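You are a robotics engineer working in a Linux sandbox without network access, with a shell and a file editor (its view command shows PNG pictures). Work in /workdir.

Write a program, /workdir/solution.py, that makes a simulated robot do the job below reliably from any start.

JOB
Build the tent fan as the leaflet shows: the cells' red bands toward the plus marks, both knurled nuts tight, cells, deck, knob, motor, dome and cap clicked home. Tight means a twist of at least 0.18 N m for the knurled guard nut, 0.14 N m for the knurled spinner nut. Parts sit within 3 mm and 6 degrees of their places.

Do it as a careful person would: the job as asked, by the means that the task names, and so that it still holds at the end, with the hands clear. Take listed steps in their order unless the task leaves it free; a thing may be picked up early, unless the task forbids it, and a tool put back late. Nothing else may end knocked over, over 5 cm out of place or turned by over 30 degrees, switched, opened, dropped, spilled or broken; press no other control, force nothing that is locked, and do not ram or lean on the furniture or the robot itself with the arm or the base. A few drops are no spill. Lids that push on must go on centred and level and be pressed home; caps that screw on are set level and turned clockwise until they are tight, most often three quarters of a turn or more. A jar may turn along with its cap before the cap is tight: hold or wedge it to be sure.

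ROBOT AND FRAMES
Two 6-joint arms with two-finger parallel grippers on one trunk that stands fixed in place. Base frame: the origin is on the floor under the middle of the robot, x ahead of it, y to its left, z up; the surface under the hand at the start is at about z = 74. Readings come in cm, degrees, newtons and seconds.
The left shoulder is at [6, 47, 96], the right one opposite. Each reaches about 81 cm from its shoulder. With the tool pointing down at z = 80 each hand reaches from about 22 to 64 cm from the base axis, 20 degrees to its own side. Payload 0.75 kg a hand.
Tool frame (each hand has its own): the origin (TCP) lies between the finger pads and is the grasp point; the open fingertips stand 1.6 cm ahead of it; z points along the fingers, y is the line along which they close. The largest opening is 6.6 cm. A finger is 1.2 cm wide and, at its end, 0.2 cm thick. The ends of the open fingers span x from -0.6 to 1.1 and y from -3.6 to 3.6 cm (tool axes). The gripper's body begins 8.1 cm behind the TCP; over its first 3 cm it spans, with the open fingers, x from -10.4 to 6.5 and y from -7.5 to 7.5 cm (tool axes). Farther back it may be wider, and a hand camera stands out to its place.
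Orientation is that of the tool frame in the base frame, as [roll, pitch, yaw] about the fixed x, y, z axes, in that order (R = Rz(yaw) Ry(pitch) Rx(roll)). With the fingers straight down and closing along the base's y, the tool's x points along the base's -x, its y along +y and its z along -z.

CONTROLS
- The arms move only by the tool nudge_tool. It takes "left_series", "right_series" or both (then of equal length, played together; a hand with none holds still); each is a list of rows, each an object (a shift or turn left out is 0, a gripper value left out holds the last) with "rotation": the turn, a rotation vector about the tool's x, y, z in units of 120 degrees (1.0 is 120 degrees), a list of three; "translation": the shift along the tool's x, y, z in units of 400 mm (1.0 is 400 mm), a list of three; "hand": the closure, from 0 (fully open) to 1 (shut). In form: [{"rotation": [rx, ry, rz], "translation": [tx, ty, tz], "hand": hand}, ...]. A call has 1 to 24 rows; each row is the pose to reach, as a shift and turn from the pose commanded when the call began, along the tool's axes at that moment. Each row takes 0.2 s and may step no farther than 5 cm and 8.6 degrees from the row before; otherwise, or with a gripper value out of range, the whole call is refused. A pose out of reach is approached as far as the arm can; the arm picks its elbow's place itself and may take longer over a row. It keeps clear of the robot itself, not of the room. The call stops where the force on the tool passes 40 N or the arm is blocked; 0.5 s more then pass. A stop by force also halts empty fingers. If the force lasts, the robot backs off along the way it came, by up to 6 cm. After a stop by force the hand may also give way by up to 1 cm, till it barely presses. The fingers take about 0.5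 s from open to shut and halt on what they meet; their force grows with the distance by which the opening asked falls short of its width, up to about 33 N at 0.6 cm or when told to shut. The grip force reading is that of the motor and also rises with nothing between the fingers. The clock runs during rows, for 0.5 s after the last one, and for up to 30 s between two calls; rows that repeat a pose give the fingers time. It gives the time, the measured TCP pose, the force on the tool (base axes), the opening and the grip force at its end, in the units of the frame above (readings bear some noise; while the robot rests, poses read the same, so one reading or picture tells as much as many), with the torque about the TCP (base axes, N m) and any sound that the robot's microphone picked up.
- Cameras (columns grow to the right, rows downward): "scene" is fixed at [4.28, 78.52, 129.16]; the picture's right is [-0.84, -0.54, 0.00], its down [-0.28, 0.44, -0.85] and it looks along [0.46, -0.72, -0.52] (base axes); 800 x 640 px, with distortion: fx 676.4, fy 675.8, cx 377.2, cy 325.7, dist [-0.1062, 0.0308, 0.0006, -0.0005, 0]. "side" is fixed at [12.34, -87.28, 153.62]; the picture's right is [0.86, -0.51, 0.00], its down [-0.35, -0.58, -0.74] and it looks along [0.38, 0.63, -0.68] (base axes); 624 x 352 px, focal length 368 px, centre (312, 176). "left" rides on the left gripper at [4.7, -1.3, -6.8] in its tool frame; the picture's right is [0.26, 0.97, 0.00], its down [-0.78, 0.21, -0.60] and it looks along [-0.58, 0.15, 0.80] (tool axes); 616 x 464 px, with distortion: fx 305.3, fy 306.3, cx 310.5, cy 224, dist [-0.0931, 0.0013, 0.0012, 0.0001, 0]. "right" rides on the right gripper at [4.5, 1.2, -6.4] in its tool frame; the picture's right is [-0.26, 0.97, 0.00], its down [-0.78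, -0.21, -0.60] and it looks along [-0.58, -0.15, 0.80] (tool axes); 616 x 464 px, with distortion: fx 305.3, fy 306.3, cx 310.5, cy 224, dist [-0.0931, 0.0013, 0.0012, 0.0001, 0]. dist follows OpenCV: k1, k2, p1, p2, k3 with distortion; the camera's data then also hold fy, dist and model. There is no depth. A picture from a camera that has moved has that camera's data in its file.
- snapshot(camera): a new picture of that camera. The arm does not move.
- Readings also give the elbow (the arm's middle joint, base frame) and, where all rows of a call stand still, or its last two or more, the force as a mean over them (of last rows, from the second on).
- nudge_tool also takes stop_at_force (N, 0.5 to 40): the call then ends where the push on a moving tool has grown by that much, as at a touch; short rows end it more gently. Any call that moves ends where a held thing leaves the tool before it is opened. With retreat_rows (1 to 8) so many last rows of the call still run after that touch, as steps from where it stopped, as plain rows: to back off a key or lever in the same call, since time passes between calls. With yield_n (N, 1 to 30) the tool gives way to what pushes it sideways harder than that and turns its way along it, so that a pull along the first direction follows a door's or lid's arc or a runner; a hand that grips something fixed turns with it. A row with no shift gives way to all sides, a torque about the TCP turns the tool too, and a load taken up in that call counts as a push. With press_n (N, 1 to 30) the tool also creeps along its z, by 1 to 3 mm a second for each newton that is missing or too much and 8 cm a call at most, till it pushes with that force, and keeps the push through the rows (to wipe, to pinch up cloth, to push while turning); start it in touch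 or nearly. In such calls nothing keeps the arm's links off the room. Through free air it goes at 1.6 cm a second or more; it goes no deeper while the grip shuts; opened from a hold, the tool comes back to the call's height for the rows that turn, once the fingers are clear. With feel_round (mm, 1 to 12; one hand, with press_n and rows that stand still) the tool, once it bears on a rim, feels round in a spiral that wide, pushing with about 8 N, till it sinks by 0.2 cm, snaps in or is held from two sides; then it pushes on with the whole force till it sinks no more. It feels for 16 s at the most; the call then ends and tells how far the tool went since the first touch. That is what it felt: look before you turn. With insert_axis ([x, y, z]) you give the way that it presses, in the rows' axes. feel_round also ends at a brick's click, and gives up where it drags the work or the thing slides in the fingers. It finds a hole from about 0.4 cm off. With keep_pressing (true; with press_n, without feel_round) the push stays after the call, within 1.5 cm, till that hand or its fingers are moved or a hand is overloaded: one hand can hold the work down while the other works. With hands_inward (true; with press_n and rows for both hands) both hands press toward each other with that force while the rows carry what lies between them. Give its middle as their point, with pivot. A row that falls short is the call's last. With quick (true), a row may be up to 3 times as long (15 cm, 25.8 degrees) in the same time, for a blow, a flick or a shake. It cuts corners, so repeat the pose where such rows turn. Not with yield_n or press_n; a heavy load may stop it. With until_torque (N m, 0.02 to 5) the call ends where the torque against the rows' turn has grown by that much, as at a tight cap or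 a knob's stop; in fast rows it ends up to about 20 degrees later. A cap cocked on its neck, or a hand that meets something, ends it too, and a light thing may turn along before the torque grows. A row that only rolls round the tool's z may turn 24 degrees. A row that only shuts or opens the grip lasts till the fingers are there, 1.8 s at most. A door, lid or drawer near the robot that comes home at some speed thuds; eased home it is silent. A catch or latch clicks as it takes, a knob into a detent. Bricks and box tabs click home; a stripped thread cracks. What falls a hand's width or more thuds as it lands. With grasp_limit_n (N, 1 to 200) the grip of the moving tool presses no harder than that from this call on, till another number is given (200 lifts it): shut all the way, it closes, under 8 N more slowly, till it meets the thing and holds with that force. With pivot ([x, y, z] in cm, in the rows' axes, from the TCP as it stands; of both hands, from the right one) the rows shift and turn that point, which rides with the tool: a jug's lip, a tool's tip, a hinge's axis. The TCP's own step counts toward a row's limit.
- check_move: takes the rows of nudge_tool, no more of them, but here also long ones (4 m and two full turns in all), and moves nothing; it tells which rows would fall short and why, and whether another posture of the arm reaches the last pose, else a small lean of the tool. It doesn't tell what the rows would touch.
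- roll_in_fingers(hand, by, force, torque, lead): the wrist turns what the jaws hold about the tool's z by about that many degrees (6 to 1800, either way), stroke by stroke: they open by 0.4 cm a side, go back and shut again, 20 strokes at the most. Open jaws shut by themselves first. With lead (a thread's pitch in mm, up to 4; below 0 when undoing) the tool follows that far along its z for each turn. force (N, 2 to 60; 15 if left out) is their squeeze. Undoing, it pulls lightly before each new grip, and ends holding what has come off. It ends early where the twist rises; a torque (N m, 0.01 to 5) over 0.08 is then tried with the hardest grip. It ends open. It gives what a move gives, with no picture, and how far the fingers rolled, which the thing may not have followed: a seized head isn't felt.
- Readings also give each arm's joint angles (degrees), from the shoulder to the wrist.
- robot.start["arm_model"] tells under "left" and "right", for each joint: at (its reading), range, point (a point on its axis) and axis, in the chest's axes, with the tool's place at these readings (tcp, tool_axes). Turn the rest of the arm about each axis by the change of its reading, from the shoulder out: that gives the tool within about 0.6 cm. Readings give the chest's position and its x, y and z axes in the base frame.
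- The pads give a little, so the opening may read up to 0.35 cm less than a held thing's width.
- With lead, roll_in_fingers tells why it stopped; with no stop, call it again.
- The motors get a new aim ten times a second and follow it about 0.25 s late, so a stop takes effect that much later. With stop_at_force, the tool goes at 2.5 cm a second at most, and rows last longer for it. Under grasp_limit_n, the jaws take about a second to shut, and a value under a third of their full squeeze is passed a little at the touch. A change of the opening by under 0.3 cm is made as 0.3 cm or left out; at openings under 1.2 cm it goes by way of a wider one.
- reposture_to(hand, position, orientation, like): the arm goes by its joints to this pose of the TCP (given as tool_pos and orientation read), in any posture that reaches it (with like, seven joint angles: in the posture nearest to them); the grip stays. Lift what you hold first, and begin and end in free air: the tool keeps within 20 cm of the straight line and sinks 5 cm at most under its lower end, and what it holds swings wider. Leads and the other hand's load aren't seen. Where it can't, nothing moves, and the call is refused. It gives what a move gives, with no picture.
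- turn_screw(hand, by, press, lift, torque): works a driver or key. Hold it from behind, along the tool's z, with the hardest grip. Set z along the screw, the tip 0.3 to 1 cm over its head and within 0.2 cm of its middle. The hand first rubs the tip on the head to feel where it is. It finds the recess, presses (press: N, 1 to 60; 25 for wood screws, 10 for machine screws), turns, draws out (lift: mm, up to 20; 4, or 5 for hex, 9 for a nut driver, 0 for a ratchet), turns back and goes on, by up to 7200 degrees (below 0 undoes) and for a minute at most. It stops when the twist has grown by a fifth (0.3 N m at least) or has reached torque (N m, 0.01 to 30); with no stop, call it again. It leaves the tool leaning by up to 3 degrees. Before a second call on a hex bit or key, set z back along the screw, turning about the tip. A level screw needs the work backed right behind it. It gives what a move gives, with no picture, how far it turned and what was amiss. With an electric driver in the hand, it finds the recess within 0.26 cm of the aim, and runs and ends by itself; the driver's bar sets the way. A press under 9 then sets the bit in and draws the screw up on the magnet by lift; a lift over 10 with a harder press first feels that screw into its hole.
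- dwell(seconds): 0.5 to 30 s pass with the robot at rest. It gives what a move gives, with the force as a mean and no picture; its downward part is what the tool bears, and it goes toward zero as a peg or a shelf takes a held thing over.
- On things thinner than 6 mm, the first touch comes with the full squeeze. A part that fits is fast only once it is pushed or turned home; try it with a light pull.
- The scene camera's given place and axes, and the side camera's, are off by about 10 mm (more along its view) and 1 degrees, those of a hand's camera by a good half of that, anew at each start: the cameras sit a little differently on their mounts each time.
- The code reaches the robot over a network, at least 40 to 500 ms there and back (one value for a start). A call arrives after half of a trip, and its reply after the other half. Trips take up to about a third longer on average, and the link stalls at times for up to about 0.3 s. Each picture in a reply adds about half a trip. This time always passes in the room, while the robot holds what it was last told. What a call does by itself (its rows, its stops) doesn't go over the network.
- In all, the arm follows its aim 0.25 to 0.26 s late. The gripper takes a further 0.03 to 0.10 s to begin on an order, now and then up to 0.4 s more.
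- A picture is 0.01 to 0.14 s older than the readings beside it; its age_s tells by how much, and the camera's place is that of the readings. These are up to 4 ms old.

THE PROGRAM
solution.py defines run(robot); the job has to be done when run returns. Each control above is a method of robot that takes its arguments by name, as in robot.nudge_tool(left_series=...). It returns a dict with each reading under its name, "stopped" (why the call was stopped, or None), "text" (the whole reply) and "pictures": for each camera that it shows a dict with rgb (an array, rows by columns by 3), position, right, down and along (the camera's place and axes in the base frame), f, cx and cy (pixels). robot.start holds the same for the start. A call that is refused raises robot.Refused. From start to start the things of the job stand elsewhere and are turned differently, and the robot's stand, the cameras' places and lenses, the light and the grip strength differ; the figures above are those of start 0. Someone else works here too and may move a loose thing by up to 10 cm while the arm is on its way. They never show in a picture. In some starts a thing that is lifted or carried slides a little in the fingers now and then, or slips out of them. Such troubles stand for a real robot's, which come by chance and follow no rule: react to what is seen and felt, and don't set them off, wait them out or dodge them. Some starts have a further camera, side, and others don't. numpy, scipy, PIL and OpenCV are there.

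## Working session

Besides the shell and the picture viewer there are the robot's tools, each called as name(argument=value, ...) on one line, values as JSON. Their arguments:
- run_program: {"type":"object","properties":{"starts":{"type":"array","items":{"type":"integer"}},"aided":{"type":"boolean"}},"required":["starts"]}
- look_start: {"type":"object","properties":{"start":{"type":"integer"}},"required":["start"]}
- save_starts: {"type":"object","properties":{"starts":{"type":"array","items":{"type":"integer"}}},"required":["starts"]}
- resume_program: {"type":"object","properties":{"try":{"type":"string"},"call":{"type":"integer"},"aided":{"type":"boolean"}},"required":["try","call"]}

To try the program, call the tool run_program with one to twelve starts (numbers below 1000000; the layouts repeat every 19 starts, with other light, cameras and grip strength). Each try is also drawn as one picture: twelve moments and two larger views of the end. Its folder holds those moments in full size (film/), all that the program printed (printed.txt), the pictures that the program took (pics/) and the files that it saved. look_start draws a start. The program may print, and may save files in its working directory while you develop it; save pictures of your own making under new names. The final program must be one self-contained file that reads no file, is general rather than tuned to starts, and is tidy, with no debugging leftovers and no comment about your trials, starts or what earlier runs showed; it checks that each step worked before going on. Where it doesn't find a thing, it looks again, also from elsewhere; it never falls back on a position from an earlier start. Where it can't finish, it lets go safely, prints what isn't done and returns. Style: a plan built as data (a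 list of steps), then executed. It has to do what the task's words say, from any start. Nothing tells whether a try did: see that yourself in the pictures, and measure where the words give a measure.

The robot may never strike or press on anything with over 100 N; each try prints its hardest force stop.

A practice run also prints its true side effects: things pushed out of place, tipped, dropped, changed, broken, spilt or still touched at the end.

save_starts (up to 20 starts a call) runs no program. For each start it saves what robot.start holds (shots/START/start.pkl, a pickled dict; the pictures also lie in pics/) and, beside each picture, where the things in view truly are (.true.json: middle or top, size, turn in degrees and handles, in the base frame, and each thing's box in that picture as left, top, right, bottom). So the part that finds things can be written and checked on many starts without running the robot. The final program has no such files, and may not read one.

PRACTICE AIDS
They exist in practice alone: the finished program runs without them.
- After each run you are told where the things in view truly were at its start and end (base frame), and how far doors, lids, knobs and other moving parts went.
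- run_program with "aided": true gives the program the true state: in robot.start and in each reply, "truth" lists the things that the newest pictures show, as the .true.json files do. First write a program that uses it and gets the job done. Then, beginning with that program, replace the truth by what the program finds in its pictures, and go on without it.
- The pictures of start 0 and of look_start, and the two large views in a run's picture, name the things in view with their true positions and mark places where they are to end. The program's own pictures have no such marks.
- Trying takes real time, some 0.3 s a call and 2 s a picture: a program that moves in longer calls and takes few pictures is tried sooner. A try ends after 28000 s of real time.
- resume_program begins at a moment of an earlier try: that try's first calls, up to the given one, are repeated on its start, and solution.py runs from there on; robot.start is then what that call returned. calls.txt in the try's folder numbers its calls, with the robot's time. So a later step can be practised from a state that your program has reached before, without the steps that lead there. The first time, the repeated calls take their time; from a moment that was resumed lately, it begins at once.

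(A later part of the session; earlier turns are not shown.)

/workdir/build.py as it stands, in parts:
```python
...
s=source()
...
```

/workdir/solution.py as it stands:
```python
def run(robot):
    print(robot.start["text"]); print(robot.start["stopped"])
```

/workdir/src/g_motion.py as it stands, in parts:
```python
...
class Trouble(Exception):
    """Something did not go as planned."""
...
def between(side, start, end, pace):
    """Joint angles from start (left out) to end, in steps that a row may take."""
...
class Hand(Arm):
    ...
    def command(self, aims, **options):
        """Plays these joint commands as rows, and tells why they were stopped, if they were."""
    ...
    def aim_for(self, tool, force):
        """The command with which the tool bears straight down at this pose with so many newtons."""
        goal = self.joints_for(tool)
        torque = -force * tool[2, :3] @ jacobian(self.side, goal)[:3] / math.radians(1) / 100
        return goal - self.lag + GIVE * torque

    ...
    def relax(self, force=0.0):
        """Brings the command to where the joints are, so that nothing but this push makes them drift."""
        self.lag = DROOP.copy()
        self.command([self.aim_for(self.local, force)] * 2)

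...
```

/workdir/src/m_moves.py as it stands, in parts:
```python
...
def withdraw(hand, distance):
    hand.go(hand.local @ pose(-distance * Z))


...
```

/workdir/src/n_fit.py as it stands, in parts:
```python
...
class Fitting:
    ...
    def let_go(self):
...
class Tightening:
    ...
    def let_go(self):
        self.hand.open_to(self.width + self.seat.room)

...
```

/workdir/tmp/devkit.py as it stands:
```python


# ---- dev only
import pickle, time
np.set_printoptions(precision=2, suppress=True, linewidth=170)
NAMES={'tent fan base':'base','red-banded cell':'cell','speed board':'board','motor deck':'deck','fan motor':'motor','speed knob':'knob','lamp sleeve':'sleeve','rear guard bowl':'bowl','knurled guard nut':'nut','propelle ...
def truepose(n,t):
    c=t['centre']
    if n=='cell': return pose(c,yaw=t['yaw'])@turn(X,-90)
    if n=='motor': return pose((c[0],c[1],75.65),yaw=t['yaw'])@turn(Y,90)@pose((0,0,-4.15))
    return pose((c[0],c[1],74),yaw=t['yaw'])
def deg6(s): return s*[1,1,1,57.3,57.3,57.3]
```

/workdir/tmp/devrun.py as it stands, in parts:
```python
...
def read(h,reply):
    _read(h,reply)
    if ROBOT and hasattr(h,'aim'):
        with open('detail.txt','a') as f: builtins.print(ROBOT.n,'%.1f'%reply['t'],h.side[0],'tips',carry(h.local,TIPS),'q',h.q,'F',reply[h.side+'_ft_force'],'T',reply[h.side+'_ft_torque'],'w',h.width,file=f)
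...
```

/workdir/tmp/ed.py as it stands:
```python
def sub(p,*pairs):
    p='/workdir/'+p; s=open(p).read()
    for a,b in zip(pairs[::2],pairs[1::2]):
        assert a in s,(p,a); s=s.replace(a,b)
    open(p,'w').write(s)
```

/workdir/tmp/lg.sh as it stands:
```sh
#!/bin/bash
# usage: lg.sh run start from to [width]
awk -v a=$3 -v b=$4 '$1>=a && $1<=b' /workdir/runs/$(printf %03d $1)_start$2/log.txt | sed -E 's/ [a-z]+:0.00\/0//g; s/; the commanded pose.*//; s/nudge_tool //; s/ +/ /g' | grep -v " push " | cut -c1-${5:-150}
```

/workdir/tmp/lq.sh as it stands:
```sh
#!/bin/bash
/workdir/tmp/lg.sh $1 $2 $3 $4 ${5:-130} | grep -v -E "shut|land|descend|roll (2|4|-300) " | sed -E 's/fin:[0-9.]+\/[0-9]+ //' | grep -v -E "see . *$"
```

```bash
cd /workdir && cat src/c_parts.py
```

```text
# ---------------------------------------------------------------- the parts
# Each part's frame has its origin in the middle of its underside, z up as it sits in the fan.

CELL_BAYS = (-4.2, -1.4, 1.4, 4.2)
PLUG = 1.29
PEGS = ((-2.0, -4.3), (2.4, -4.3))


def base_shape():
    rim = [(6.345 + 0.155 * math.cos(a), 2.845 + 0.155 * math.sin(a)) for a in np.radians(range(0, 181, 45))]
    shape = Shape().square([(6.5, 0.45), *rim, (6.19, 0.5)], "green", corner=0.25)
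    for ys, mark in (((5.33, 6.08), "red"), ((-2.07, -1.58), "black")):
        shape.box((-5.55, 5.55), ys, (0.5, 1.8), "green")
        for x in CELL_BAYS:
            shape.box((x - 0.645, x + 0.645), ys, (1.8, 1.81), mark)
    for x in (0.0, 4.6):
        shape.box((x - 0.15, x + 0.15), (-5.4, -3.2), (0.5, 1.15), "green")
    for peg in PEGS:
        shape.lathe([(0.335, 0.5), (0.335, 1.15)], "green", at=peg, sides=12)
    return shape


def cell_shape():
    profile = [(0.75, -3.25), (0.9, -3.1), (0.9, 1.65), (0.9, 2.65), (0.9, 3.1), (0.75, 3.25)]
    return Shape().lathe(profile, ["blue", "blue", "red", "blue", "blue"], sides=24)


def board_shape():
    shape = Shape().box((-4, 4), (-1.3, 1.3), (0, 0.16), "board")
    shape.box((-1.8, -0.25), (-0.67, 0.67), (0.16, 1.03), "black")
    shape.box((2.42, 3.58), (-0.58, 0.58), (0.16, 0.82), "steel")
    return shape.lathe([(0.28, 0.82), (0.28, 3.2)], "steel", at=(3, 0), sides=12)


def deck_shape():
    shape = Shape().square([(6.07, 0), (6.07, 0.5), (6.5, 0.5), (6.5, 0.8)], "black")
    shape.lathe([(2.4, 0.8), (2.4, 1.8)], "black")
    shape.lathe([(0.55, 0.8), (0.55, 0.81)], "hole", at=(4.2, -4.3), sides=16)
    return shape.box((-1.356, 1.356), (-1.356, 1.356), (1.8, 1.81), "finger")


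def motor_shape():
    profile = [(1.63, 1), (1.63, 3), (1.1, 3), (1.1, 4.4), (0.8, 4.7), (0.6, 4.7), (0.6, 4.95), (0.3, 4.95),
               (0.3, 8.1), (0.17, 8.3)]
    shape = Shape().square([(PLUG, 0), (PLUG, 1)], "black")
    return shape.lathe(profile, ["steel"] * 2 + ["black"] * 3 + ["steel"] * 4, sides=24)


def ring(outer, inner, low, high, paint, shape=None, sides=32, bevel=0.0):
    bore = [(inner + bevel, high), (inner, high - bevel), (inner, low + bevel), (inner + bevel, low)]
    profile = [(outer, low), (outer, high)] + (bore if bevel else bore[1:3])
    return (shape or Shape()).lathe(profile, paint, closed=True, sides=sides)


def bowl_rims():
    return ring(3.13, 1.17, 0, 0.26, "cream", ring(7.55, 7.24, 1.17, 3.8, "cream", sides=64))


def propeller_hub():
    return ring(1.51, 0.33, 0, 2.44, "orange")


def propeller_shape():
    shape = propeller_hub()
    stations = ((1.5, -24, 24), (3.05, -21, 31), (4.83, -15.7, 35.4), (6.02, -8.6, 35.2), (6.71, 3.8, 26.6))
    for yaw in range(0, 360, 72):
        shape.loft([np.array([carry(turn(Z, yaw + side), (r, 0, z))
                              for side, z in ((low, 0.33), (high, 1.33), (high, 1.36), (low, 0.36))])
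                    for r, low, high in stations], "orange")
    return shape


def dome_shape():
    profile = [(7.9, 0), (7.9, 0.97), (7.2, 0.97), (7.2, 0.6), (7.6, 0.6), (7.6, 0)]
    shape = Shape().lathe(profile, "green", closed=True, sides=64)
    shape.lathe([(2.4, 3.0), (2.4, 4.2), (1.58, 4.2), (1.58, 3.5)], "green")
    return shape.spokes([(2.4, 3.12), (6.38, 2.54), (7.42, 0.97)], 0.133, "green")


SHAPES = {name: shape.done() for name, shape in dict(
    base=base_shape(), deck=deck_shape(), dome=dome_shape(), propeller=propeller_shape(),
    cell=cell_shape(), board=board_shape(), motor=motor_shape(),
    bowl=bowl_rims().spokes([(3.1, 0.12), (6.43, 0.37), (7.27, 1.17)], 0.15, "cream"),
    sleeve=ring(2.92, 2.39, 0, 2.87, "white", bevel=0.1),
    cap=Shape().lathe([(1.5, 0), (1.5, 0.65), (2.1, 0.65), (2.1, 1.24), (0.8, 1.4)], "cream"),
    nut=ring(2.09, 1.12, 0, 1.17, "black", bevel=0.05),
    spinner=Shape().lathe([(1.295, 0), (1.295, 1.17), (0.8, 1.5), (0.3, 1.6)], "grey"),
    knob=Shape().lathe([(1.1, 0), (1.1, 1.27), (0.95, 1.4)], "orange")).items()}
# What stays the same of the fitted parts however far they have turned along with a nut.
SPUN = {name: shape.done() for name, shape in dict(
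    base=Shape().lathe([(9.2, 0), (9.2, 3.3)], "table", tracked=False),
    deck=Shape().lathe([(7.3, 0.7), (7.3, 0.8)], "black", tracked=False),
    board=Shape().lathe([(1, 0), (1, 0.1)], "black", tracked=False),
    knob=Shape().lathe([(1, 0), (1, 0.1)], "black", tracked=False),
    bowl=bowl_rims(), propeller=propeller_hub().lathe([(6.7, 0.33), (6.7, 1.0)], "orange", tracked=False)).items()}


def finger_shape(width):
    """The two fingers in the tool's frame; only their straight front halves are tracked."""
    front = [[(1.91, 0.62, -3.7), (1.9, 2.49, -3.7), (-2.0, 2.39, -3.7), (-2.01, 0.52, -3.7)],
             [(0.872, 0, 1.536), (0.842, 0.19, 1.566), (-0.137, 0.19, 1.527), (-0.137, 0, 1.527)]]
    back = [[(ahead, inner, z), (ahead, outer, z), (behind, outer, z), (behind, inner - 0.13, z)]
            for ahead, behind, inner, outer, z in (
                (1.8, -3.2, 1.0, 3.2, -8), (1.85, -2.6, 0.92, 2.9, -5.95), (2.5, -2.5, 0.9, 2.8, -5.55),
                (2.8, -2.35, 0.85, 2.6, -5.0), (2.55, -2.15, 0.78, 2.4, -4.45), (2.0, -1.9, 0.68, 2.2, -3.7))]
    shape = Shape()
    for sign in (1, -1):
        for loops in (front, back):
            shape.loft([((np.array(loop) + Y * width / 2) * (1, sign, 1))[::sign] for loop in loops],
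                       "finger", tracked=loops is front)
    return shape.done()
```

```bash
cd /workdir && cat tmp/ed.py && cp -r src tmp/src_051 && cat > tmp/e101.py <<'EOF'
from ed import sub
sub('n_fit','''            if hand.width < self.width - 0.45:
                raise Trouble(f"the fingers slid off the {self.seat.kind}")
            hand.relax()
            self.let_go()
''','''            hand.relax()
            if hand.width < self.width - 0.45:
                withdraw(hand, 3)
            self.let_go()
''')
sub('n_fit','''with a light grip and push, until it resists."""''','''with a light grip and push, until it resists or the fingers roll off it."""''')
sub('g_motion','''        """Makes for a pose that may be blocked, and bears down there."""
        aim = self.aim_for(tool, force)
        return self.command(between(self.side, self.aim, aim, 0.4) + [aim])
''','''        """Makes for a pose that may be blocked, and bears down there; a push that collapses has lost its command."""
        aim, height, before = self.aim_for(tool, force), self.local[2, 3], self.force
        self.command(between(self.side, self.aim, aim, 0.4) + [aim])
        if self.force < min(force, before) - 12 and self.local[2, 3] >= height:
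            self.aim, self.lag = self.q, DROOP.copy()
''')
EOF
(cd tmp && ../py e101.py); grep -n "push(" src/*.py | grep -E "if |return |= " ; ./py build.py dev
```

```text
def sub(p,*pairs):
    p='/workdir/'+p; s=open(p).read()
    for a,b in zip(pairs[::2],pairs[1::2]):
        assert a in s,(p,a); s=s.replace(a,b)
    open(p,'w').write(s)Traceback (most recent call last):
  File "/workdir/tmp/e101.py", line 2, in <module>
    sub('n_fit','''            if hand.width < self.width - 0.45:
    ~~~^^^^^^^^^^^^^^^^^^^^^^^^^^^^^^^^^^^^^^^^^^^^^^^^^^^^^^^^^^
                    raise Trouble(f"the fingers slid off the {self.seat.kind}")
                    ^^^^^^^^^^^^^^^^^^^^^^^^^^^^^^^^^^^^^^^^^^^^^^^^^^^^^^^^^^^
    ...<5 lines>...
                self.let_go()
                ^^^^^^^^^^^^^
    ''')
    ^^^^
  File "/workdir/tmp/ed.py", line 2, in sub
    p='/workdir/'+p; s=open(p).read()
                       ~~~~^^^
FileNotFoundError: [Errno 2] No such file or directory: '/workdir/n_fit'
```

```bash
cd /workdir && cat > tmp/ed.py <<'EOF'
def sub(p,*pairs):
    p='/workdir/'+(p if '/' in p else f'src/{p}.py'); s=open(p).read()
    for a,b in zip(pairs[::2],pairs[1::2]):
        assert a in s,(p,a); s=s.replace(a,b)
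    open(p,'w').write(s)
EOF
(cd tmp && ../py e101.py); ./py build.py dev
```

```text
(no output)
```

run_program(starts=[50,52,59,61,73,75,76,78,82,85,88,89], aided=true)

```text
start 50: the program ran to its end; ended at 1709 s after 1185 calls; force stops 0; side effects: none; picture: runs/053_start50/film.png
truly, at the start (base frame, cm): tent fan base middle [41.9, -2.1, 75.5], turned -8.0 degrees; speed board middle [27.5, 18.7, 75.6], turned 25.0 degrees; lamp sleeve middle [31.7, 44.8, 75.4], turned -116.0 degrees; rear guard bowl middle [63.4, 43.5, 75.9], turned 95.0 degrees; propeller middle [44.6, -26.0, 75.2], turned 155.0 degrees; red-banded cell middle [27.5, 32.4, 74.9], turned -159.0 degrees; red-banded cell middle [30.6, 9.3, 74.9], turned -69.0 degrees; red-banded cell middle [41.1, 24.7, 74.9], turned -31.0 degrees; red-banded cell middle [38.9, 10.3, 74.9], turned 61.0 degrees; motor deck middle [55.8, 14.1, 74.9], turned 1.0 degrees; speed knob middle [52.3, 2.4, 74.7], turned 171.0 degrees; fan motor middle [53.6, 27.2, 75.6], turned -31.0 degrees; knurled guard nut middle [56.5, -6.5, 74.6], turned 51.0 degrees; knurled spinner nut middle [32.5, -28.1, 74.8], turned -92.0 degrees; domed guard middle [45.7, -47.0, 76.1], turned 147.0 degrees; hub cap middle [60.3, -18.8, 74.7], turned -172.0 degrees
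truly, at the end (base frame, cm): tent fan base middle [45.3, 53.3, 75.5], turned 80.0 degrees; speed board middle [49.7, 53.8, 76.8], turned 79.0 degrees; lamp sleeve middle [45.3, 53.4, 78.8], turned -113.0 degrees; rear guard bowl middle [45.2, 53.4, 82.3], turned -76.0 degrees; propeller middle [45.3, 53.5, 83.5], turned -13.0 degrees; red-banded cell middle [42.6, 49.5, 75.5], turned 80.0 degrees; red-banded cell middle [43.6, 55.1, 75.5], turned 80.0 degrees; red-banded cell middle [44.1, 57.8, 75.5], turned 79.0 degrees; red-banded cell middle [43.1, 52.3, 75.5], turned 80.0 degrees; motor deck middle [45.3, 53.3, 77.5], turned 80.0 degrees; speed knob middle [50.3, 56.7, 78.2], turned -161.0 degrees; fan motor middle [45.3, 53.3, 81.5], turned -11.0 degrees; knurled guard nut middle [45.3, 53.3, 81.3], turned 119.0 degrees; knurled spinner nut middle [45.3, 53.3, 85.5], turned 14.0 degrees; domed guard middle [45.2, 53.4, 85.8], turned -83.0 degrees; hub cap middle [45.2, 53.4, 88.0], turned -88.0 degrees
The fan is built.

start 52: the program ran to its end; ended at 1882 s after 1168 calls; force stops 0; side effects: none; picture: runs/053_start52/film.png
truly, at the start (base frame, cm): tent fan base middle [48.2, 6.4, 75.5], turned -62.0 degrees; speed board middle [36.0, -15.5, 75.6], turned -141.0 degrees; lamp sleeve middle [41.6, 38.3, 75.4], turned 11.0 degrees; rear guard bowl middle [60.7, 46.7, 75.9], turned 102.0 degrees; propeller middle [49.0, -11.5, 75.2], turned -9.0 degrees; red-banded cell middle [31.0, 45.1, 74.9], turned -20.0 degrees; red-banded cell middle [34.5, 34.4, 74.9], turned -177.0 degrees; red-banded cell middle [29.5, -4.6, 74.9], turned -175.0 degrees; red-banded cell middle [28.6, 15.7, 74.9], turned 153.0 degrees;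 motor deck middle [47.5, 25.0, 74.9], turned -7.0 degrees; speed knob middle [35.7, -6.5, 74.7], turned 42.0 degrees; fan motor middle [40.5, 49.6, 75.6], turned -101.0 degrees; knurled guard nut middle [30.1, 7.8, 74.6], turned -32.0 degrees; knurled spinner nut middle [27.1, -11.6, 74.8], turned -43.0 degrees; domed guard middle [45.8, -39.3, 76.1], turned -107.0 degrees; hub cap middle [32.0, -27.0, 74.7], turned 80.0 degrees
truly, at the end (base frame, cm): tent fan base middle [46.0, 57.1, 75.5], turned 1.0 degrees; speed board middle [47.2, 52.8, 76.8], turned 1.0 degrees; lamp sleeve middle [46.1, 57.1, 78.8], turned 42.0 degrees; rear guard bowl middle [46.0, 57.1, 82.3], turned -62.0 degrees; propeller middle [45.9, 57.2, 83.5], turned 70.0 degrees; red-banded cell middle [41.8, 58.9, 75.5], turned 1.0 degrees; red-banded cell middle [50.2, 59.0, 75.6], turned 1.0 degrees; red-banded cell middle [47.4, 59.0, 75.5], turned 0.0 degrees; red-banded cell middle [44.6, 59.0, 75.5], turned 1.0 degrees; motor deck middle [46.0, 57.1, 77.5], turned 1.0 degrees; fan motor middle [46.0, 57.1, 81.5], turned -91.0 degrees; knurled guard nut middle [46.0, 57.1, 81.3], turned 28.0 degrees; knurled spinner nut middle [46.0, 57.1, 85.5], turned 33.0 degrees; domed guard middle [46.0, 57.1, 85.8], turned 19.0 degrees; hub cap middle [46.0, 57.1, 88.0], turned 169.0 degrees; blue fan box middle [36.0, -82.9, 75.9], turned 0.0 degrees
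fit the guard nut: the nut is not where it was
The fan is built.

start 59: the program ran to its end; ended at 1920 s after 1193 calls; force stops 0; side effects: none; picture: runs/053_start59/film.png
truly, at the start (base frame, cm): tent fan base middle [59.5, -8.6, 75.5], turned 153.0 degrees; speed board middle [42.4, -42.2, 75.6], turned -38.0 degrees; lamp sleeve middle [42.9, -9.4, 75.4], turned -3.0 degrees; rear guard bowl middle [51.4, 32.0, 75.9], turned -175.0 degrees; propeller middle [56.0, -26.8, 75.2], turned 175.0 degrees; red-banded cell middle [66.4, 13.7, 74.9], turned -125.0 degrees; red-banded cell middle [33.0, 31.8, 74.9], turned 80.0 degrees; red-banded cell middle [40.4, 11.3, 74.9], turned -168.0 degrees; red-banded cell middle [43.5, -17.0, 74.9], turned -91.0 degrees; motor deck middle [51.5, 10.5, 74.9], turned -90.0 degrees; speed knob middle [31.9, 14.3, 74.7], turned -84.0 degrees; fan motor middle [33.8, 1.5, 75.6], turned -82.0 degrees; knurled guard nut middle [33.7, -7.1, 74.6], turned 171.0 degrees; knurled spinner nut middle [46.0, -25.4, 74.8], turned 89.0 degrees; domed guard middle [61.2, -50.6, 76.1], turned -10.0 degrees; hub cap middle [38.7, -54.4, 74.7], turned 31.0 degrees
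truly, at the end (base frame, cm): tent fan base middle [47.4, -63.3, 75.5], turned 49.0 degrees; lamp sleeve middle [47.4, -63.3, 78.8], turned -73.0 degrees; rear guard bowl middle [47.3, -63.2, 82.3], turned 138.0 degrees; propeller middle [47.2, -63.4, 83.5], turned 124.0 degrees; red-banded cell middle [45.0, -63.1, 75.5], turned 49.0 degrees; red-banded cell middle [46.9, -61.0, 75.5], turned 48.0 degrees; red-banded cell middle [48.7, -58.9, 75.5], turned 49.0 degrees; red-banded cell middle [43.2, -65.2, 75.5], turned 49.0 degrees; motor deck middle [47.4, -63.3, 77.5], turned 49.0 degrees; speed knob middle [53.4, -63.0, 78.2], turned -162.0 degrees; fan motor middle [47.4, -63.3, 81.5], turned -41.0 degrees; knurled guard nut middle [47.4, -63.3, 81.3], turned 96.0 degrees; knurled spinner nut middle [47.4, -63.3, 85.5], turned 46.0 degrees; domed guard middle [47.3, -63.2, 85.8], turned -33.0 degrees; hub cap middle [47.3, -63.2, 88.0], turned -114.0 degrees
The fan is built.

start 61: the program ran to its end; ended at 1895 s after 1192 calls; force stops 0; side effects: none; picture: runs/053_start61/film.png
truly, at the start (base frame, cm): tent fan base middle [58.3, 0.7, 75.5], turned 111.0 degrees; speed board middle [37.7, 7.9, 75.6], turned 111.0 degrees; lamp sleeve middle [38.3, 34.5, 75.4], turned -104.0 degrees; rear guard bowl middle [59.4, 41.9, 75.9], turned -15.0 degrees; propeller middle [60.8, -18.0, 75.2], turned 178.0 degrees; red-banded cell middle [41.5, 50.3, 74.9], turned 64.0 degrees; red-banded cell middle [42.2, 24.7, 74.9], turned 161.0 degrees; red-banded cell middle [35.6, 17.5, 74.9], turned 166.0 degrees; red-banded cell middle [45.4, 13.5, 74.9], turned 59.0 degrees; motor deck middle [62.4, 20.8, 74.9], turned -102.0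 degrees; speed knob middle [42.4, -29.3, 74.7], turned 48.0 degrees; fan motor middle [38.9, 43.7, 75.6], turned -11.0 degrees; knurled guard nut middle [37.6, -17.3, 74.6], turned -50.0 degrees; knurled spinner nut middle [46.3, -43.5, 74.8], turned 120.0 degrees; domed guard middle [71.0, -35.5, 76.1], turned -90.0 degrees; hub cap middle [47.1, -13.8, 74.7], turned 18.0 degrees
truly, at the end (base frame, cm): tent fan base middle [45.7, 54.1, 75.5], turned -96.0 degrees; speed board middle [41.4, 53.4, 76.8], turned -95.0 degrees; lamp sleeve middle [45.7, 54.1, 78.8], turned -68.0 degrees; rear guard bowl middle [45.7, 54.1, 82.3], turned -7.0 degrees; propeller middle [46.0, 54.0, 83.5], turned -94.0 degrees; red-banded cell middle [48.1, 58.0, 75.5], turned 61.0 degrees; red-banded cell middle [47.2, 49.7, 75.5], turned -96.0 degrees; red-banded cell middle [47.8, 55.3, 75.5], turned -97.0 degrees; red-banded cell middle [47.5, 52.5, 75.5], turned -96.0 degrees; motor deck middle [45.7, 54.1, 77.5], turned -96.0 degrees; speed knob middle [41.1, 50.4, 78.2], turned 17.0 degrees; fan motor middle [45.7, 54.1, 81.5], turned 85.0 degrees; knurled guard nut middle [45.7, 54.1, 81.3], turned 18.0 degrees; knurled spinner nut middle [45.7, 54.1, 85.5], turned 29.0 degrees; domed guard middle [45.7, 54.1, 85.8], turned 15.0 degrees; hub cap middle [45.7, 54.1, 88.0], turned 89.0 degrees
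fit the deck: the left arm was stopped: stopped in row 9 (left hand): the held thing left the tool; the commanded pose is now the measured one
fit the dome: the left arm was stopped: stopped in row 8 (left hand): the held thing left the tool; the commanded pose is now the measured one
The fan is built.

start 73: the program ran to its end; ended at 1662 s after 1259 calls; force stops 0; side effects: none; picture: runs/053_start73/film.png
truly, at the start (base frame, cm): tent fan base middle [51.3, 3.7, 75.5], turned -179.0 degrees; speed board middle [32.5, 5.8, 75.6], turned 118.0 degrees; lamp sleeve middle [34.2, 33.9, 75.4], turned -2.0 degrees; rear guard bowl middle [54.8, 47.9, 75.9], turned -34.0 degrees; propeller middle [52.0, -11.7, 75.2], turned -88.0 degrees; red-banded cell middle [30.4, 51.1, 74.9], turned -179.0 degrees; red-banded cell middle [33.8, 23.8, 74.9], turned -49.0 degrees; red-banded cell middle [39.6, -5.6, 74.9], turned 147.0 degrees; red-banded cell middle [44.3, 31.8, 74.9], turned -115.0 degrees; motor deck middle [57.2, 25.0, 74.9], turned -81.0 degrees; speed knob middle [41.9, -26.5, 74.7], turned -74.0 degrees; fan motor middle [35.4, 60.4, 75.6], turned -38.0 degrees; knurled guard nut middle [39.8, -17.6, 74.6], turned 135.0 degrees; knurled spinner nut middle [62.0, -10.2, 74.8], turned 117.0 degrees; domed guard middle [63.1, -34.0, 76.1], turned 46.0 degrees; hub cap middle [32.0, -8.7, 74.7], turned 40.0 degrees
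truly, at the end (base frame, cm): tent fan base middle [41.4, 15.8, 75.5], turned 151.0 degrees; speed board middle [42.4, 20.1, 76.8], turned 153.0 degrees; lamp sleeve middle [41.4, 15.8, 78.8], turned -25.0 degrees; rear guard bowl middle [41.4, 15.7, 82.3], turned -85.0 degrees; propeller middle [41.6, 15.9, 83.5], turned -66.0 degrees; red-banded cell middle [39.3, 14.8, 75.5], turned 152.0 degrees; red-banded cell middle [44.2, 12.1, 75.5], turned 151.0 degrees; red-banded cell middle [36.8, 16.2, 75.5], turned 151.0 degrees; motor deck middle [41.4, 15.8, 77.5], turned 151.0 degrees; speed knob middle [39.8, 21.5, 78.2], turned -10.0 degrees; fan motor middle [41.4, 15.8, 81.5], turned -31.0 degrees; knurled guard nut middle [41.4, 15.8, 81.3], turned 153.0 degrees; knurled spinner nut middle [41.4, 15.8, 85.5], turned -124.0 degrees; domed guard middle [41.4, 15.7, 85.8], turned 162.0 degrees; hub cap middle [41.4, 15.7, 88.0], turned 65.0 degrees
fit the motor: the left arm cannot reach
fit the spinner nut: the spinner is not in the fingers as it was
fit the spinner nut: the spinner does not sit in its place
The fan is built.

start 75: the program ran to its end; ended at 1773 s after 1246 calls; force stops 0; side effects: none; picture: runs/053_start75/film.png
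truly, at the start (base frame, cm): tent fan base middle [49.5, -9.0, 75.5], turned -90.0 degrees; speed board middle [36.8, -11.0, 75.6], turned -56.0 degrees; lamp sleeve middle [37.1, 8.0, 75.4], turned -5.0 degrees; rear guard bowl middle [54.3, 36.6, 75.9], turned -128.0 degrees; propeller middle [55.6, -26.1, 75.2], turned 162.0 degrees; red-banded cell middle [47.7, 21.2, 74.9], turned -91.0 degrees; red-banded cell middle [66.1, 20.7, 74.9], turned 137.0 degrees; red-banded cell middle [39.5, 22.3, 74.9], turned -179.0 degrees; red-banded cell middle [32.9, -21.7, 74.9], turned -15.0 degrees; motor deck middle [58.0, 7.8, 74.9], turned -103.0 degrees; speed knob middle [61.5, -12.6, 74.7], turned -71.0 degrees; fan motor middle [33.7, 44.5, 75.6], turned -131.0 degrees; knurled guard nut middle [32.1, -43.4, 74.6], turned -128.0 degrees; knurled spinner nut middle [41.0, -37.9, 74.8], turned 15.0 degrees; domed guard middle [67.8, -54.7, 76.1], turned 148.0 degrees; hub cap middle [44.6, -49.5, 74.7], turned -108.0 degrees
truly, at the end (base frame, cm): tent fan base middle [44.3, -63.7, 75.5], turned 172.0 degrees; speed board middle [43.8, -59.4, 76.8], turned 172.0 degrees; rear guard bowl middle [44.3, -63.8, 82.3], turned 63.0 degrees; propeller middle [44.1, -63.7, 83.5], turned 94.0 degrees; red-banded cell middle [39.8, -65.0, 75.5], turned 172.0 degrees; red-banded cell middle [42.6, -65.4, 75.6], turned 173.0 degrees; red-banded cell middle [45.4, -65.8, 75.5], turned 171.0 degrees; red-banded cell middle [48.1, -66.2, 75.5], turned 172.0 degrees; motor deck middle [44.3, -63.7, 77.5], turned 172.0 degrees; speed knob middle [40.8, -59.0, 78.2], turned -88.0 degrees; fan motor middle [44.3, -63.7, 81.5], turned -10.0 degrees; knurled guard nut middle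 [44.3, -63.7, 81.3], turned -167.0 degrees; knurled spinner nut middle [44.3, -63.7, 85.5], turned -25.0 degrees; domed guard middle [44.3, -63.8, 85.8], turned 136.0 degrees; hub cap middle [44.3, -63.8, 88.0], turned 156.0 degrees
The fan is built.

start 76: the program ran to its end; ended at 188 s after 106 calls; force stops 0; side effects: none; picture: runs/053_start76/film.png
truly, at the start (base frame, cm): tent fan base middle [48.9, -5.3, 75.5], turned 173.0 degrees; speed board middle [31.8, -26.1, 75.6], turned 35.0 degrees; lamp sleeve middle [32.1, 27.2, 75.4], turned -17.0 degrees; rear guard bowl middle [67.5, 27.7, 75.9], turned -94.0 degrees; propeller middle [58.6, -38.3, 75.2], turned 93.0 degrees; red-banded cell middle [40.1, 45.9, 74.9], turned -164.0 degrees; red-banded cell middle [33.2, 14.8, 74.9], turned 26.0 degrees; red-banded cell middle [40.2, 8.1, 74.9], turned -46.0 degrees; red-banded cell middle [31.8, 4.8, 74.9], turned -137.0 degrees; motor deck middle [51.5, 10.5, 74.9], turned -90.0 degrees; speed knob middle [59.9, -15.3, 74.7], turned -37.0 degrees; fan motor middle [44.1, 29.3, 75.6], turned 135.0 degrees; knurled guard nut middle [51.0, -23.2, 74.6], turned 59.0 degrees; knurled spinner nut middle [45.9, -35.5, 74.8], turned 30.0 degrees; domed guard middle [48.1, -58.6, 76.1], turned 72.0 degrees; hub cap middle [42.9, -27.6, 74.7], turned 50.0 degrees
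truly, at the end (base frame, cm): tent fan base middle [49.1, 0.7, 76.0], turned 172.0 degrees; speed board middle [31.8, -26.1, 75.6], turned 35.0 degrees; lamp sleeve middle [32.1, 27.2, 75.4], turned -17.0 degrees; rear guard bowl middle [67.5, 27.7, 75.9], turned -94.0 degrees; propeller middle [58.6, -38.3, 75.2], turned 93.0 degrees; red-banded cell middle [40.1, 45.9, 74.9], turned -164.0 degrees; red-banded cell middle [33.2, 14.8, 74.9], turned 26.0 degrees; red-banded cell middle [40.2, 8.1, 74.9], turned -46.0 degrees; red-banded cell middle [31.8, 4.8, 74.9], turned -137.0 degrees; motor deck middle [51.5, 10.5, 74.9], turned -90.0 degrees; speed knob middle [59.9, -15.3, 74.7], turned -37.0 degrees; fan motor middle [44.1, 29.3, 75.6], turned 135.0 degrees; knurled guard nut middle [51.0, -23.2, 74.6], turned 59.0 degrees; knurled spinner nut middle [45.9, -35.5, 74.8], turned 30.0 degrees; domed guard middle [48.1, -58.6, 76.1], turned 72.0 degrees; hub cap middle [42.9, -27.6, 74.7], turned 50.0 degrees
bring the base there: the left arm was stopped: stopped in row 8 (left hand): the held thing left the tool; the commanded pose is now the measured one
bring the base there: the base is not where it was
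bring the base there: the base is not where it was
bring the base there: the base is not where it was
bring the base there: the base is not where it was
Not done: bring the base there; fit cell 1; fit cell 4; fit cell 2; fit cell 3; fit the speed board; fit the deck; fit the knob; fit the motor; fit the sleeve; fit the guard bowl; fit the guard nut; tighten the guard nut; fit the propeller; fit the spinner nut; tighten the spinner nut; fit the dome; fit the cap; press everything home

start 78: the program ran to its end; ended at 1658 s after 1213 calls; force stops 0; side effects: none; picture: runs/053_start78/film.png
truly, at the start (base frame, cm): tent fan base middle [59.5, -8.6, 75.5], turned 153.0 degrees; speed board middle [42.4, -42.2, 75.6], turned -38.0 degrees; lamp sleeve middle [42.9, -9.4, 75.4], turned -3.0 degrees; rear guard bowl middle [51.4, 32.0, 75.9], turned -175.0 degrees; propeller middle [56.0, -26.8, 75.2], turned 175.0 degrees; red-banded cell middle [66.4, 13.7, 74.9], turned -125.0 degrees; red-banded cell middle [33.0, 31.8, 74.9], turned 80.0 degrees; red-banded cell middle [40.4, 11.3, 74.9], turned -168.0 degrees; red-banded cell middle [43.5, -17.0, 74.9], turned -91.0 degrees; motor deck middle [51.5, 10.5, 74.9], turned -90.0 degrees; speed knob middle [31.9, 14.3, 74.7], turned -84.0 degrees; fan motor middle [33.8, 1.5, 75.6], turned -82.0 degrees; knurled guard nut middle [33.7, -7.1, 74.6], turned 171.0 degrees; knurled spinner nut middle [46.0, -25.4, 74.8], turned 89.0 degrees; domed guard middle [61.2, -50.6, 76.1], turned -10.0 degrees; hub cap middle [38.7, -54.4, 74.7], turned 31.0 degrees
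truly, at the end (base frame, cm): tent fan base middle [47.6, -62.8, 75.5], turned 53.0 degrees; speed board middle [51.8, -64.4, 76.8], turned 52.0 degrees; lamp sleeve middle [47.6, -62.8, 78.8], turned -70.0 degrees; rear guard bowl middle [47.6, -62.7, 82.3], turned 167.0 degrees; propeller middle [47.7, -62.8, 83.5], turned -64.0 degrees; red-banded cell middle [45.2, -62.8, 75.5], turned 118.0 degrees; red-banded cell middle [46.9, -60.6, 75.5], turned 53.0 degrees; red-banded cell middle [48.6, -58.3, 75.5], turned 53.0 degrees; red-banded cell middle [43.5, -65.0, 75.5], turned 53.0 degrees; motor deck middle [47.6, -62.8, 77.5], turned 54.0 degrees; speed knob middle [53.6, -62.0, 78.2], turned -137.0 degrees; fan motor middle [47.6, -62.8, 81.5], turned -127.0 degrees; knurled guard nut middle [47.6, -62.8, 81.3], turned 103.0 degrees; knurled spinner nut middle [47.6, -62.8, 85.5], turned 53.0 degrees; domed guard middle [47.6, -62.7, 85.8], turned -36.0 degrees; hub cap middle [47.6, -62.7, 88.0], turned -120.0 degrees
fit the dome: the right arm was stopped: stopped in row 5 (right hand): the held thing left the tool; the commanded pose is now the measured one
The fan is built.

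start 82: the program ran to its end; ended at 1677 s after 1080 calls; force stops 0; side effects: none; picture: runs/053_start82/film.png
truly, at the start (base frame, cm): tent fan base middle [50.8, -4.3, 75.5], turned -176.0 degrees; speed board middle [35.4, -20.1, 75.6], turned -80.0 degrees; lamp sleeve middle [35.4, 47.8, 75.4], turned 108.0 degrees; rear guard bowl middle [55.7, 40.3, 75.9], turned -147.0 degrees; propeller middle [50.4, -19.5, 75.2], turned 179.0 degrees; red-banded cell middle [40.4, 5.4, 74.9], turned 176.0 degrees; red-banded cell middle [36.8, 35.3, 74.9], turned -18.0 degrees; red-banded cell middle [39.1, -3.7, 74.9], turned -30.0 degrees; red-banded cell middle [35.0, 11.5, 74.9], turned -153.0 degrees; motor deck middle [52.1, 16.7, 74.9], turned 150.0 degrees; speed knob middle [37.0, -36.5, 74.7], turned -23.0 degrees; fan motor middle [36.6, 24.7, 75.6], turned 142.0 degrees; knurled guard nut middle [26.6, -45.4, 74.6], turned -90.0 degrees; knurled spinner nut middle [48.9, -29.8, 74.8], turned -158.0 degrees; domed guard middle [60.8, -48.9, 76.1], turned 50.0 degrees; hub cap middle [36.7, -45.2, 74.7], turned 107.0 degrees
truly, at the end (base frame, cm): tent fan base middle [43.1, -56.5, 75.5], turned 75.0 degrees; speed board middle [47.6, -56.4, 76.8], turned 73.0 degrees; lamp sleeve middle [43.2, -56.4, 78.8], turned -32.0 degrees; rear guard bowl middle [43.2, -56.4, 82.3], turned 71.0 degrees; propeller middle [43.0, -56.6, 83.5], turned 143.0 degrees; red-banded cell middle [41.7, -54.6, 75.5], turned 75.0 degrees; red-banded cell middle [40.2, -60.0, 75.5], turned 75.0 degrees; motor deck middle [43.1, -56.5, 77.5], turned 75.0 degrees; speed knob middle [48.5, -53.5, 78.2], turned -87.0 degrees; fan motor middle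 [43.1, -56.5, 81.5], turned -18.0 degrees; knurled guard nut middle [43.1, -56.5, 81.3], turned -109.0 degrees; knurled spinner nut middle [43.1, -56.5, 85.5], turned 171.0 degrees; domed guard middle [43.2, -56.4, 85.8], turned 38.0 degrees; hub cap middle [43.2, -56.4, 88.0], turned 130.0 degrees
The fan is built.

start 85: the program ran to its end; ended at 1750 s after 1100 calls; force stops 0; side effects: none; picture: runs/053_start85/film.png
truly, at the start (base frame, cm): tent fan base middle [53.9, -0.3, 75.5], turned -167.0 degrees; speed board middle [37.0, 30.9, 75.6], turned 124.0 degrees; lamp sleeve middle [32.5, 40.8, 75.4], turned -96.0 degrees; rear guard bowl middle [52.5, 40.1, 75.9], turned -162.0 degrees; propeller middle [55.0, -17.5, 75.2], turned 97.0 degrees; red-banded cell middle [31.6, -4.9, 74.9], turned 159.0 degrees; red-banded cell middle [38.2, 13.8, 74.9], turned -87.0 degrees; red-banded cell middle [36.1, 5.8, 74.9], turned 78.0 degrees; red-banded cell middle [39.9, -14.6, 74.9], turned 6.0 degrees; motor deck middle [53.2, 16.9, 74.9], turned -93.0 degrees; speed knob middle [31.8, -31.0, 74.7], turned -155.0 degrees; fan motor middle [67.9, 13.5, 75.6], turned 28.0 degrees; knurled guard nut middle [39.4, -26.2, 74.6], turned 50.0 degrees; knurled spinner nut middle [52.8, -31.5, 74.8], turned -74.0 degrees; domed guard middle [59.3, -49.3, 76.1], turned 122.0 degrees; hub cap middle [43.2, -48.9, 74.7], turned -4.0 degrees
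truly, at the end (base frame, cm): tent fan base middle [42.6, -57.6, 75.5], turned 29.0 degrees; speed board middle [45.7, -60.8, 76.8], turned 27.0 degrees; lamp sleeve middle [42.7, -57.6, 78.8], turned 139.0 degrees; rear guard bowl middle [42.6, -57.6, 82.3], turned 118.0 degrees; propeller middle [42.5, -57.5, 83.5], turned 21.0 degrees; red-banded cell middle [45.3, -54.0, 75.5], turned 29.0 degrees; red-banded cell middle [42.9, -55.3, 75.5], turned 29.0 degrees; red-banded cell middle [40.4, -56.6, 75.5], turned 28.0 degrees; red-banded cell middle [38.0, -58.0, 75.5], turned 29.0 degrees; motor deck middle [42.6, -57.6, 77.5], turned 29.0 degrees; speed knob middle [48.4, -59.5, 78.2], turned 71.0 degrees; fan motor middle [42.6, -57.6, 81.5], turned 28.0 degrees; knurled guard nut middle [42.6, -57.6, 81.3], turned -8.0 degrees; knurled spinner nut middle [42.6, -57.6, 85.5], turned -102.0 degrees; domed guard middle [42.6, -57.6, 85.8], turned 103.0 degrees; hub cap middle [42.6, -57.6, 88.0], turned -24.0 degrees
The fan is built.

start 88: the program ran to its end; ended at 1616 s after 1185 calls; force stops 0; side effects: none; picture: runs/053_start88/film.png
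truly, at the start (base frame, cm): tent fan base middle [41.9, -2.1, 75.5], turned -8.0 degrees; speed board middle [27.6, 18.7, 75.6], turned 25.0 degrees; lamp sleeve middle [31.7, 44.8, 75.4], turned -116.0 degrees; rear guard bowl middle [63.4, 43.5, 75.9], turned 95.0 degrees; propeller middle [44.6, -26.0, 75.2], turned 155.0 degrees; red-banded cell middle [27.5, 32.3, 74.9], turned -159.0 degrees; red-banded cell middle [30.6, 9.3, 74.9], turned -69.0 degrees; red-banded cell middle [41.1, 24.6, 74.9], turned -31.0 degrees; red-banded cell middle [38.9, 10.3, 74.9], turned 61.0 degrees; motor deck middle [55.8, 14.0, 74.9], turned 1.0 degrees; speed knob middle [52.3, 2.4, 74.7], turned 171.0 degrees; fan motor middle [53.6, 27.2, 75.6], turned -31.0 degrees; knurled guard nut middle [56.5, -6.5, 74.6], turned 51.0 degrees; knurled spinner nut middle [32.5, -28.1, 74.8], turned -92.0 degrees; domed guard middle [45.6, -47.0, 76.1], turned 147.0 degrees; hub cap middle [60.3, -18.8, 74.7], turned -172.0 degrees
truly, at the end (base frame, cm): tent fan base middle [45.9, 53.8, 75.5], turned 84.0 degrees; speed board middle [50.3, 54.5, 76.8], turned 83.0 degrees; lamp sleeve middle [45.9, 53.7, 78.8], turned -108.0 degrees; rear guard bowl middle [45.8, 53.7, 82.3], turned 100.0 degrees; propeller middle [46.0, 53.7, 83.5], turned -135.0 degrees; red-banded cell middle [43.5, 49.8, 75.5], turned 84.0 degrees; red-banded cell middle [44.1, 55.3, 75.5], turned 85.0 degrees; red-banded cell middle [44.4, 58.1, 75.5], turned 84.0 degrees; red-banded cell middle [43.8, 52.6, 75.5], turned 85.0 degrees; motor deck middle [45.9, 53.8, 77.5], turned 84.0 degrees; speed knob middle [50.6, 57.5, 78.2], turned -154.0 degrees; fan motor middle [45.9, 53.8, 81.5], turned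 -7.0 degrees; knurled guard nut middle [45.9, 53.8, 81.3], turned 119.0 degrees; knurled spinner nut middle [45.9, 53.8, 85.5], turned 17.0 degrees; domed guard middle [45.8, 53.7, 85.8], turned -82.0 degrees; hub cap middle [45.8, 53.7, 88.0], turned -85.0 degrees
The fan is built.

start 89: the program ran to its end; ended at 2004 s after 1196 calls; force stops 0; side effects: none; picture: runs/053_start89/film.png
truly, at the start (base frame, cm): tent fan base middle [54.4, -5.9, 75.5], turned 177.0 degrees; speed board middle [37.3, -5.7, 75.6], turned 114.0 degrees; lamp sleeve middle [46.7, 31.3, 75.4], turned 134.0 degrees; rear guard bowl middle [62.8, 29.4, 75.9], turned -70.0 degrees; propeller middle [54.0, -30.1, 75.2], turned 159.0 degrees; red-banded cell middle [59.2, 9.5, 74.9], turned 30.0 degrees; red-banded cell middle [35.4, 19.4, 74.9], turned -6.0 degrees; red-banded cell middle [33.0, 30.3, 74.9], turned 3.0 degrees; red-banded cell middle [42.0, -15.1, 74.9], turned 141.0 degrees; motor deck middle [47.3, 11.4, 74.9], turned -88.0 degrees; speed knob middle [39.5, -23.2, 74.7], turned 17.0 degrees; fan motor middle [32.9, 39.8, 75.6], turned 95.0 degrees; knurled guard nut middle [32.9, -26.0, 74.6], turned 81.0 degrees; knurled spinner nut middle [40.9, -44.7, 74.8], turned 80.0 degrees; domed guard middle [64.4, -51.2, 76.1], turned -46.0 degrees; hub cap middle [47.8, -47.1, 74.7], turned -27.0 degrees
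truly, at the end (base frame, cm): tent fan base middle [49.6, 43.9, 75.5], turned 146.0 degrees; speed board middle [51.2, 48.1, 76.8], turned 144.0 degrees; lamp sleeve middle [49.6, 43.9, 78.8], turned 147.0 degrees; rear guard bowl middle [49.6, 43.9, 82.3], turned -36.0 degrees; propeller middle [49.7, 43.7, 83.5], turned -144.0 degrees; red-banded cell middle [49.7, 41.5, 75.5], turned 145.0 degrees; red-banded cell middle [45.1, 44.7, 75.5], turned 146.0 degrees; red-banded cell middle [52.0, 40.0, 75.5], turned 146.0 degrees; red-banded cell middle [47.4, 43.1, 75.5], turned 145.0 degrees; motor deck middle [49.6, 43.9, 77.5], turned 146.0 degrees; speed knob middle [48.7, 49.9, 78.2], turned 93.0 degrees; fan motor middle [49.6, 43.9, 81.5], turned -126.0 degrees; knurled guard nut middle [49.6, 43.9, 81.3], turned 152.0 degrees; knurled spinner nut middle [49.6, 43.9, 85.5], turned 176.0 degrees; domed guard middle [49.6, 43.9, 85.8], turned 68.0 degrees; hub cap middle [49.6, 43.9, 88.0], turned 87.0 degrees
bring the base there: the left arm was stopped: stopped in row 5 (left hand): the held thing left the tool; the commanded pose is now the measured one
fit the motor: the motor is not in the fingers as it was
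recover: the left arm was stopped: stopped in row 4 (left hand): the held thing left the tool; the commanded pose is now the measured one
The fan is built.
```

```bash
cd /workdir; grep -E "=====  ?(8|9) " runs/053_start61/log.txt runs/053_start78/log.txt; tmp/lq.sh 53 76 30 110 170; cat tmp/ov.py
```

```text
runs/053_start61/log.txt: 289 ===== 8 fit the speed board 673 s
runs/053_start61/log.txt: 325 ===== 9 fit the deck 735 s
runs/053_start78/log.txt: 322 ===== 8 fit the speed board 695 s
runs/053_start78/log.txt: 373 ===== 9 fit the deck 775 s
 30 see r prop:0.90/41 nut:0.88/30 cap:0.83/32 spin:0.93/18 dome:0.83/217 
 30 ===== 2 choose where to build 272 s
 30 ===== 3 bring the base there 272 s
 30 find base
 32 see r base:0.80/459 
 32 pick base left at [48.6 -5.82 75.73] tilt 15 q [ 52. 62. 45. -12. 63. 49.]
 37 see l base:0.83/410 
 39 see l base:0.82/284 
 41 see l base:0.81/239 
 46 see l base*:0.75/194 
 46 put base at [52. 44. 74.] w 0.24
 47 ## stopped in row 8 (left hand): the held thing left the tool
 47 TROUBLE bring the base there the left arm was stopped: stopped in row 8 (left hand): the held thing left the tool
 47 recover 
 49 see l base*:0.11/211 base!4.9
 52 find base
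 55 see l base:0.74/505 
 55 pick base left at [48.88 0.2 75.73] tilt 0 q [44. 61. 45. -1. 73. 36.]
 58 see l base:0.66/413 
 60 see l base:0.59/288 
 62 see l deck:0.56/243 base:0.44/184 
 62 TROUBLE bring the base there the base is not where it was
 62 recover 
 65 find base
 68 see l deck:0.58/218 base:0.75/438 
 68 pick base left at [48.81 0.3 75.75] tilt 0 q [44. 61. 45. -1. 73. 36.]
 71 see l base:0.67/412 
 73 see l deck:0.58/229 base:0.56/299 
 75 see l deck:0.58/236 base:0.36/200 
 75 TROUBLE bring the base there the base is not where it was
 75 recover 
 78 find base
 81 see l base:0.74/464 
 81 pick base left at [48.84 0.25 75.78] tilt 0 q [44. 61. 45. -1. 74. 36.]
 84 see l base:0.67/411 
 86 see l base:0.57/310 
 88 see l base:0.40/200 
 88 TROUBLE bring the base there the base is not where it was
 88 recover 
 91 find base
 94 see l deck:0.58/216 base:0.75/451 
 94 pick base left at [48.85 0.26 75.8 ] tilt 0 q [44. 61. 45. -1. 74. 36.]
 97 see l base:0.68/418 
 99 see l base:0.57/306 
 101 see l base:0.41/196 
 101 TROUBLE bring the base there the base is not where it was
 101 recover 
 106 real 365 s
# usage: ov.py run:start n1 n2 ... [run:start n ...] [-c x0 y0 x1 y1] [-w width] [-n cols]
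import sys,glob,cv2,numpy as np
a=sys.argv[1:]; box=None; W=600; C=3
if '-c' in a: i=a.index('-c'); box=list(map(int,a[i+1:i+5])); a=a[:i]+a[i+5:]
if '-w' in a: i=a.index('-w'); W=int(a[i+1]); a=a[:i]+a[i+2:]
if '-n' in a: i=a.index('-n'); C=int(a[i+1]); a=a[:i]+a[i+2:]
ims=[]
for n in a:
    if ':' in n: r,s=n.split(':'); d=f'/workdir/runs/{int(r):03d}_start{s}'; continue
    im=cv2.imread(f'{d}/ov_{int(n):04d}.jpg')
    if box: im=im[box[1]:box[3],box[0]:box[2]].copy(); cv2.putText(im,n,(5,25),0,0.9,(0,255,255),2)
    ims.append(cv2.resize(im,(W,W*im.shape[0]//im.shape[1]),interpolation=cv2.INTER_AREA))
C=min(C,len(ims)); ims+=[0*ims[0]]*(-len(ims)%C)
cv2.imwrite('/workdir/tmp/m.png',np.vstack([np.hstack(ims[i:i+C]) for i in range(0,len(ims),C)]))
```

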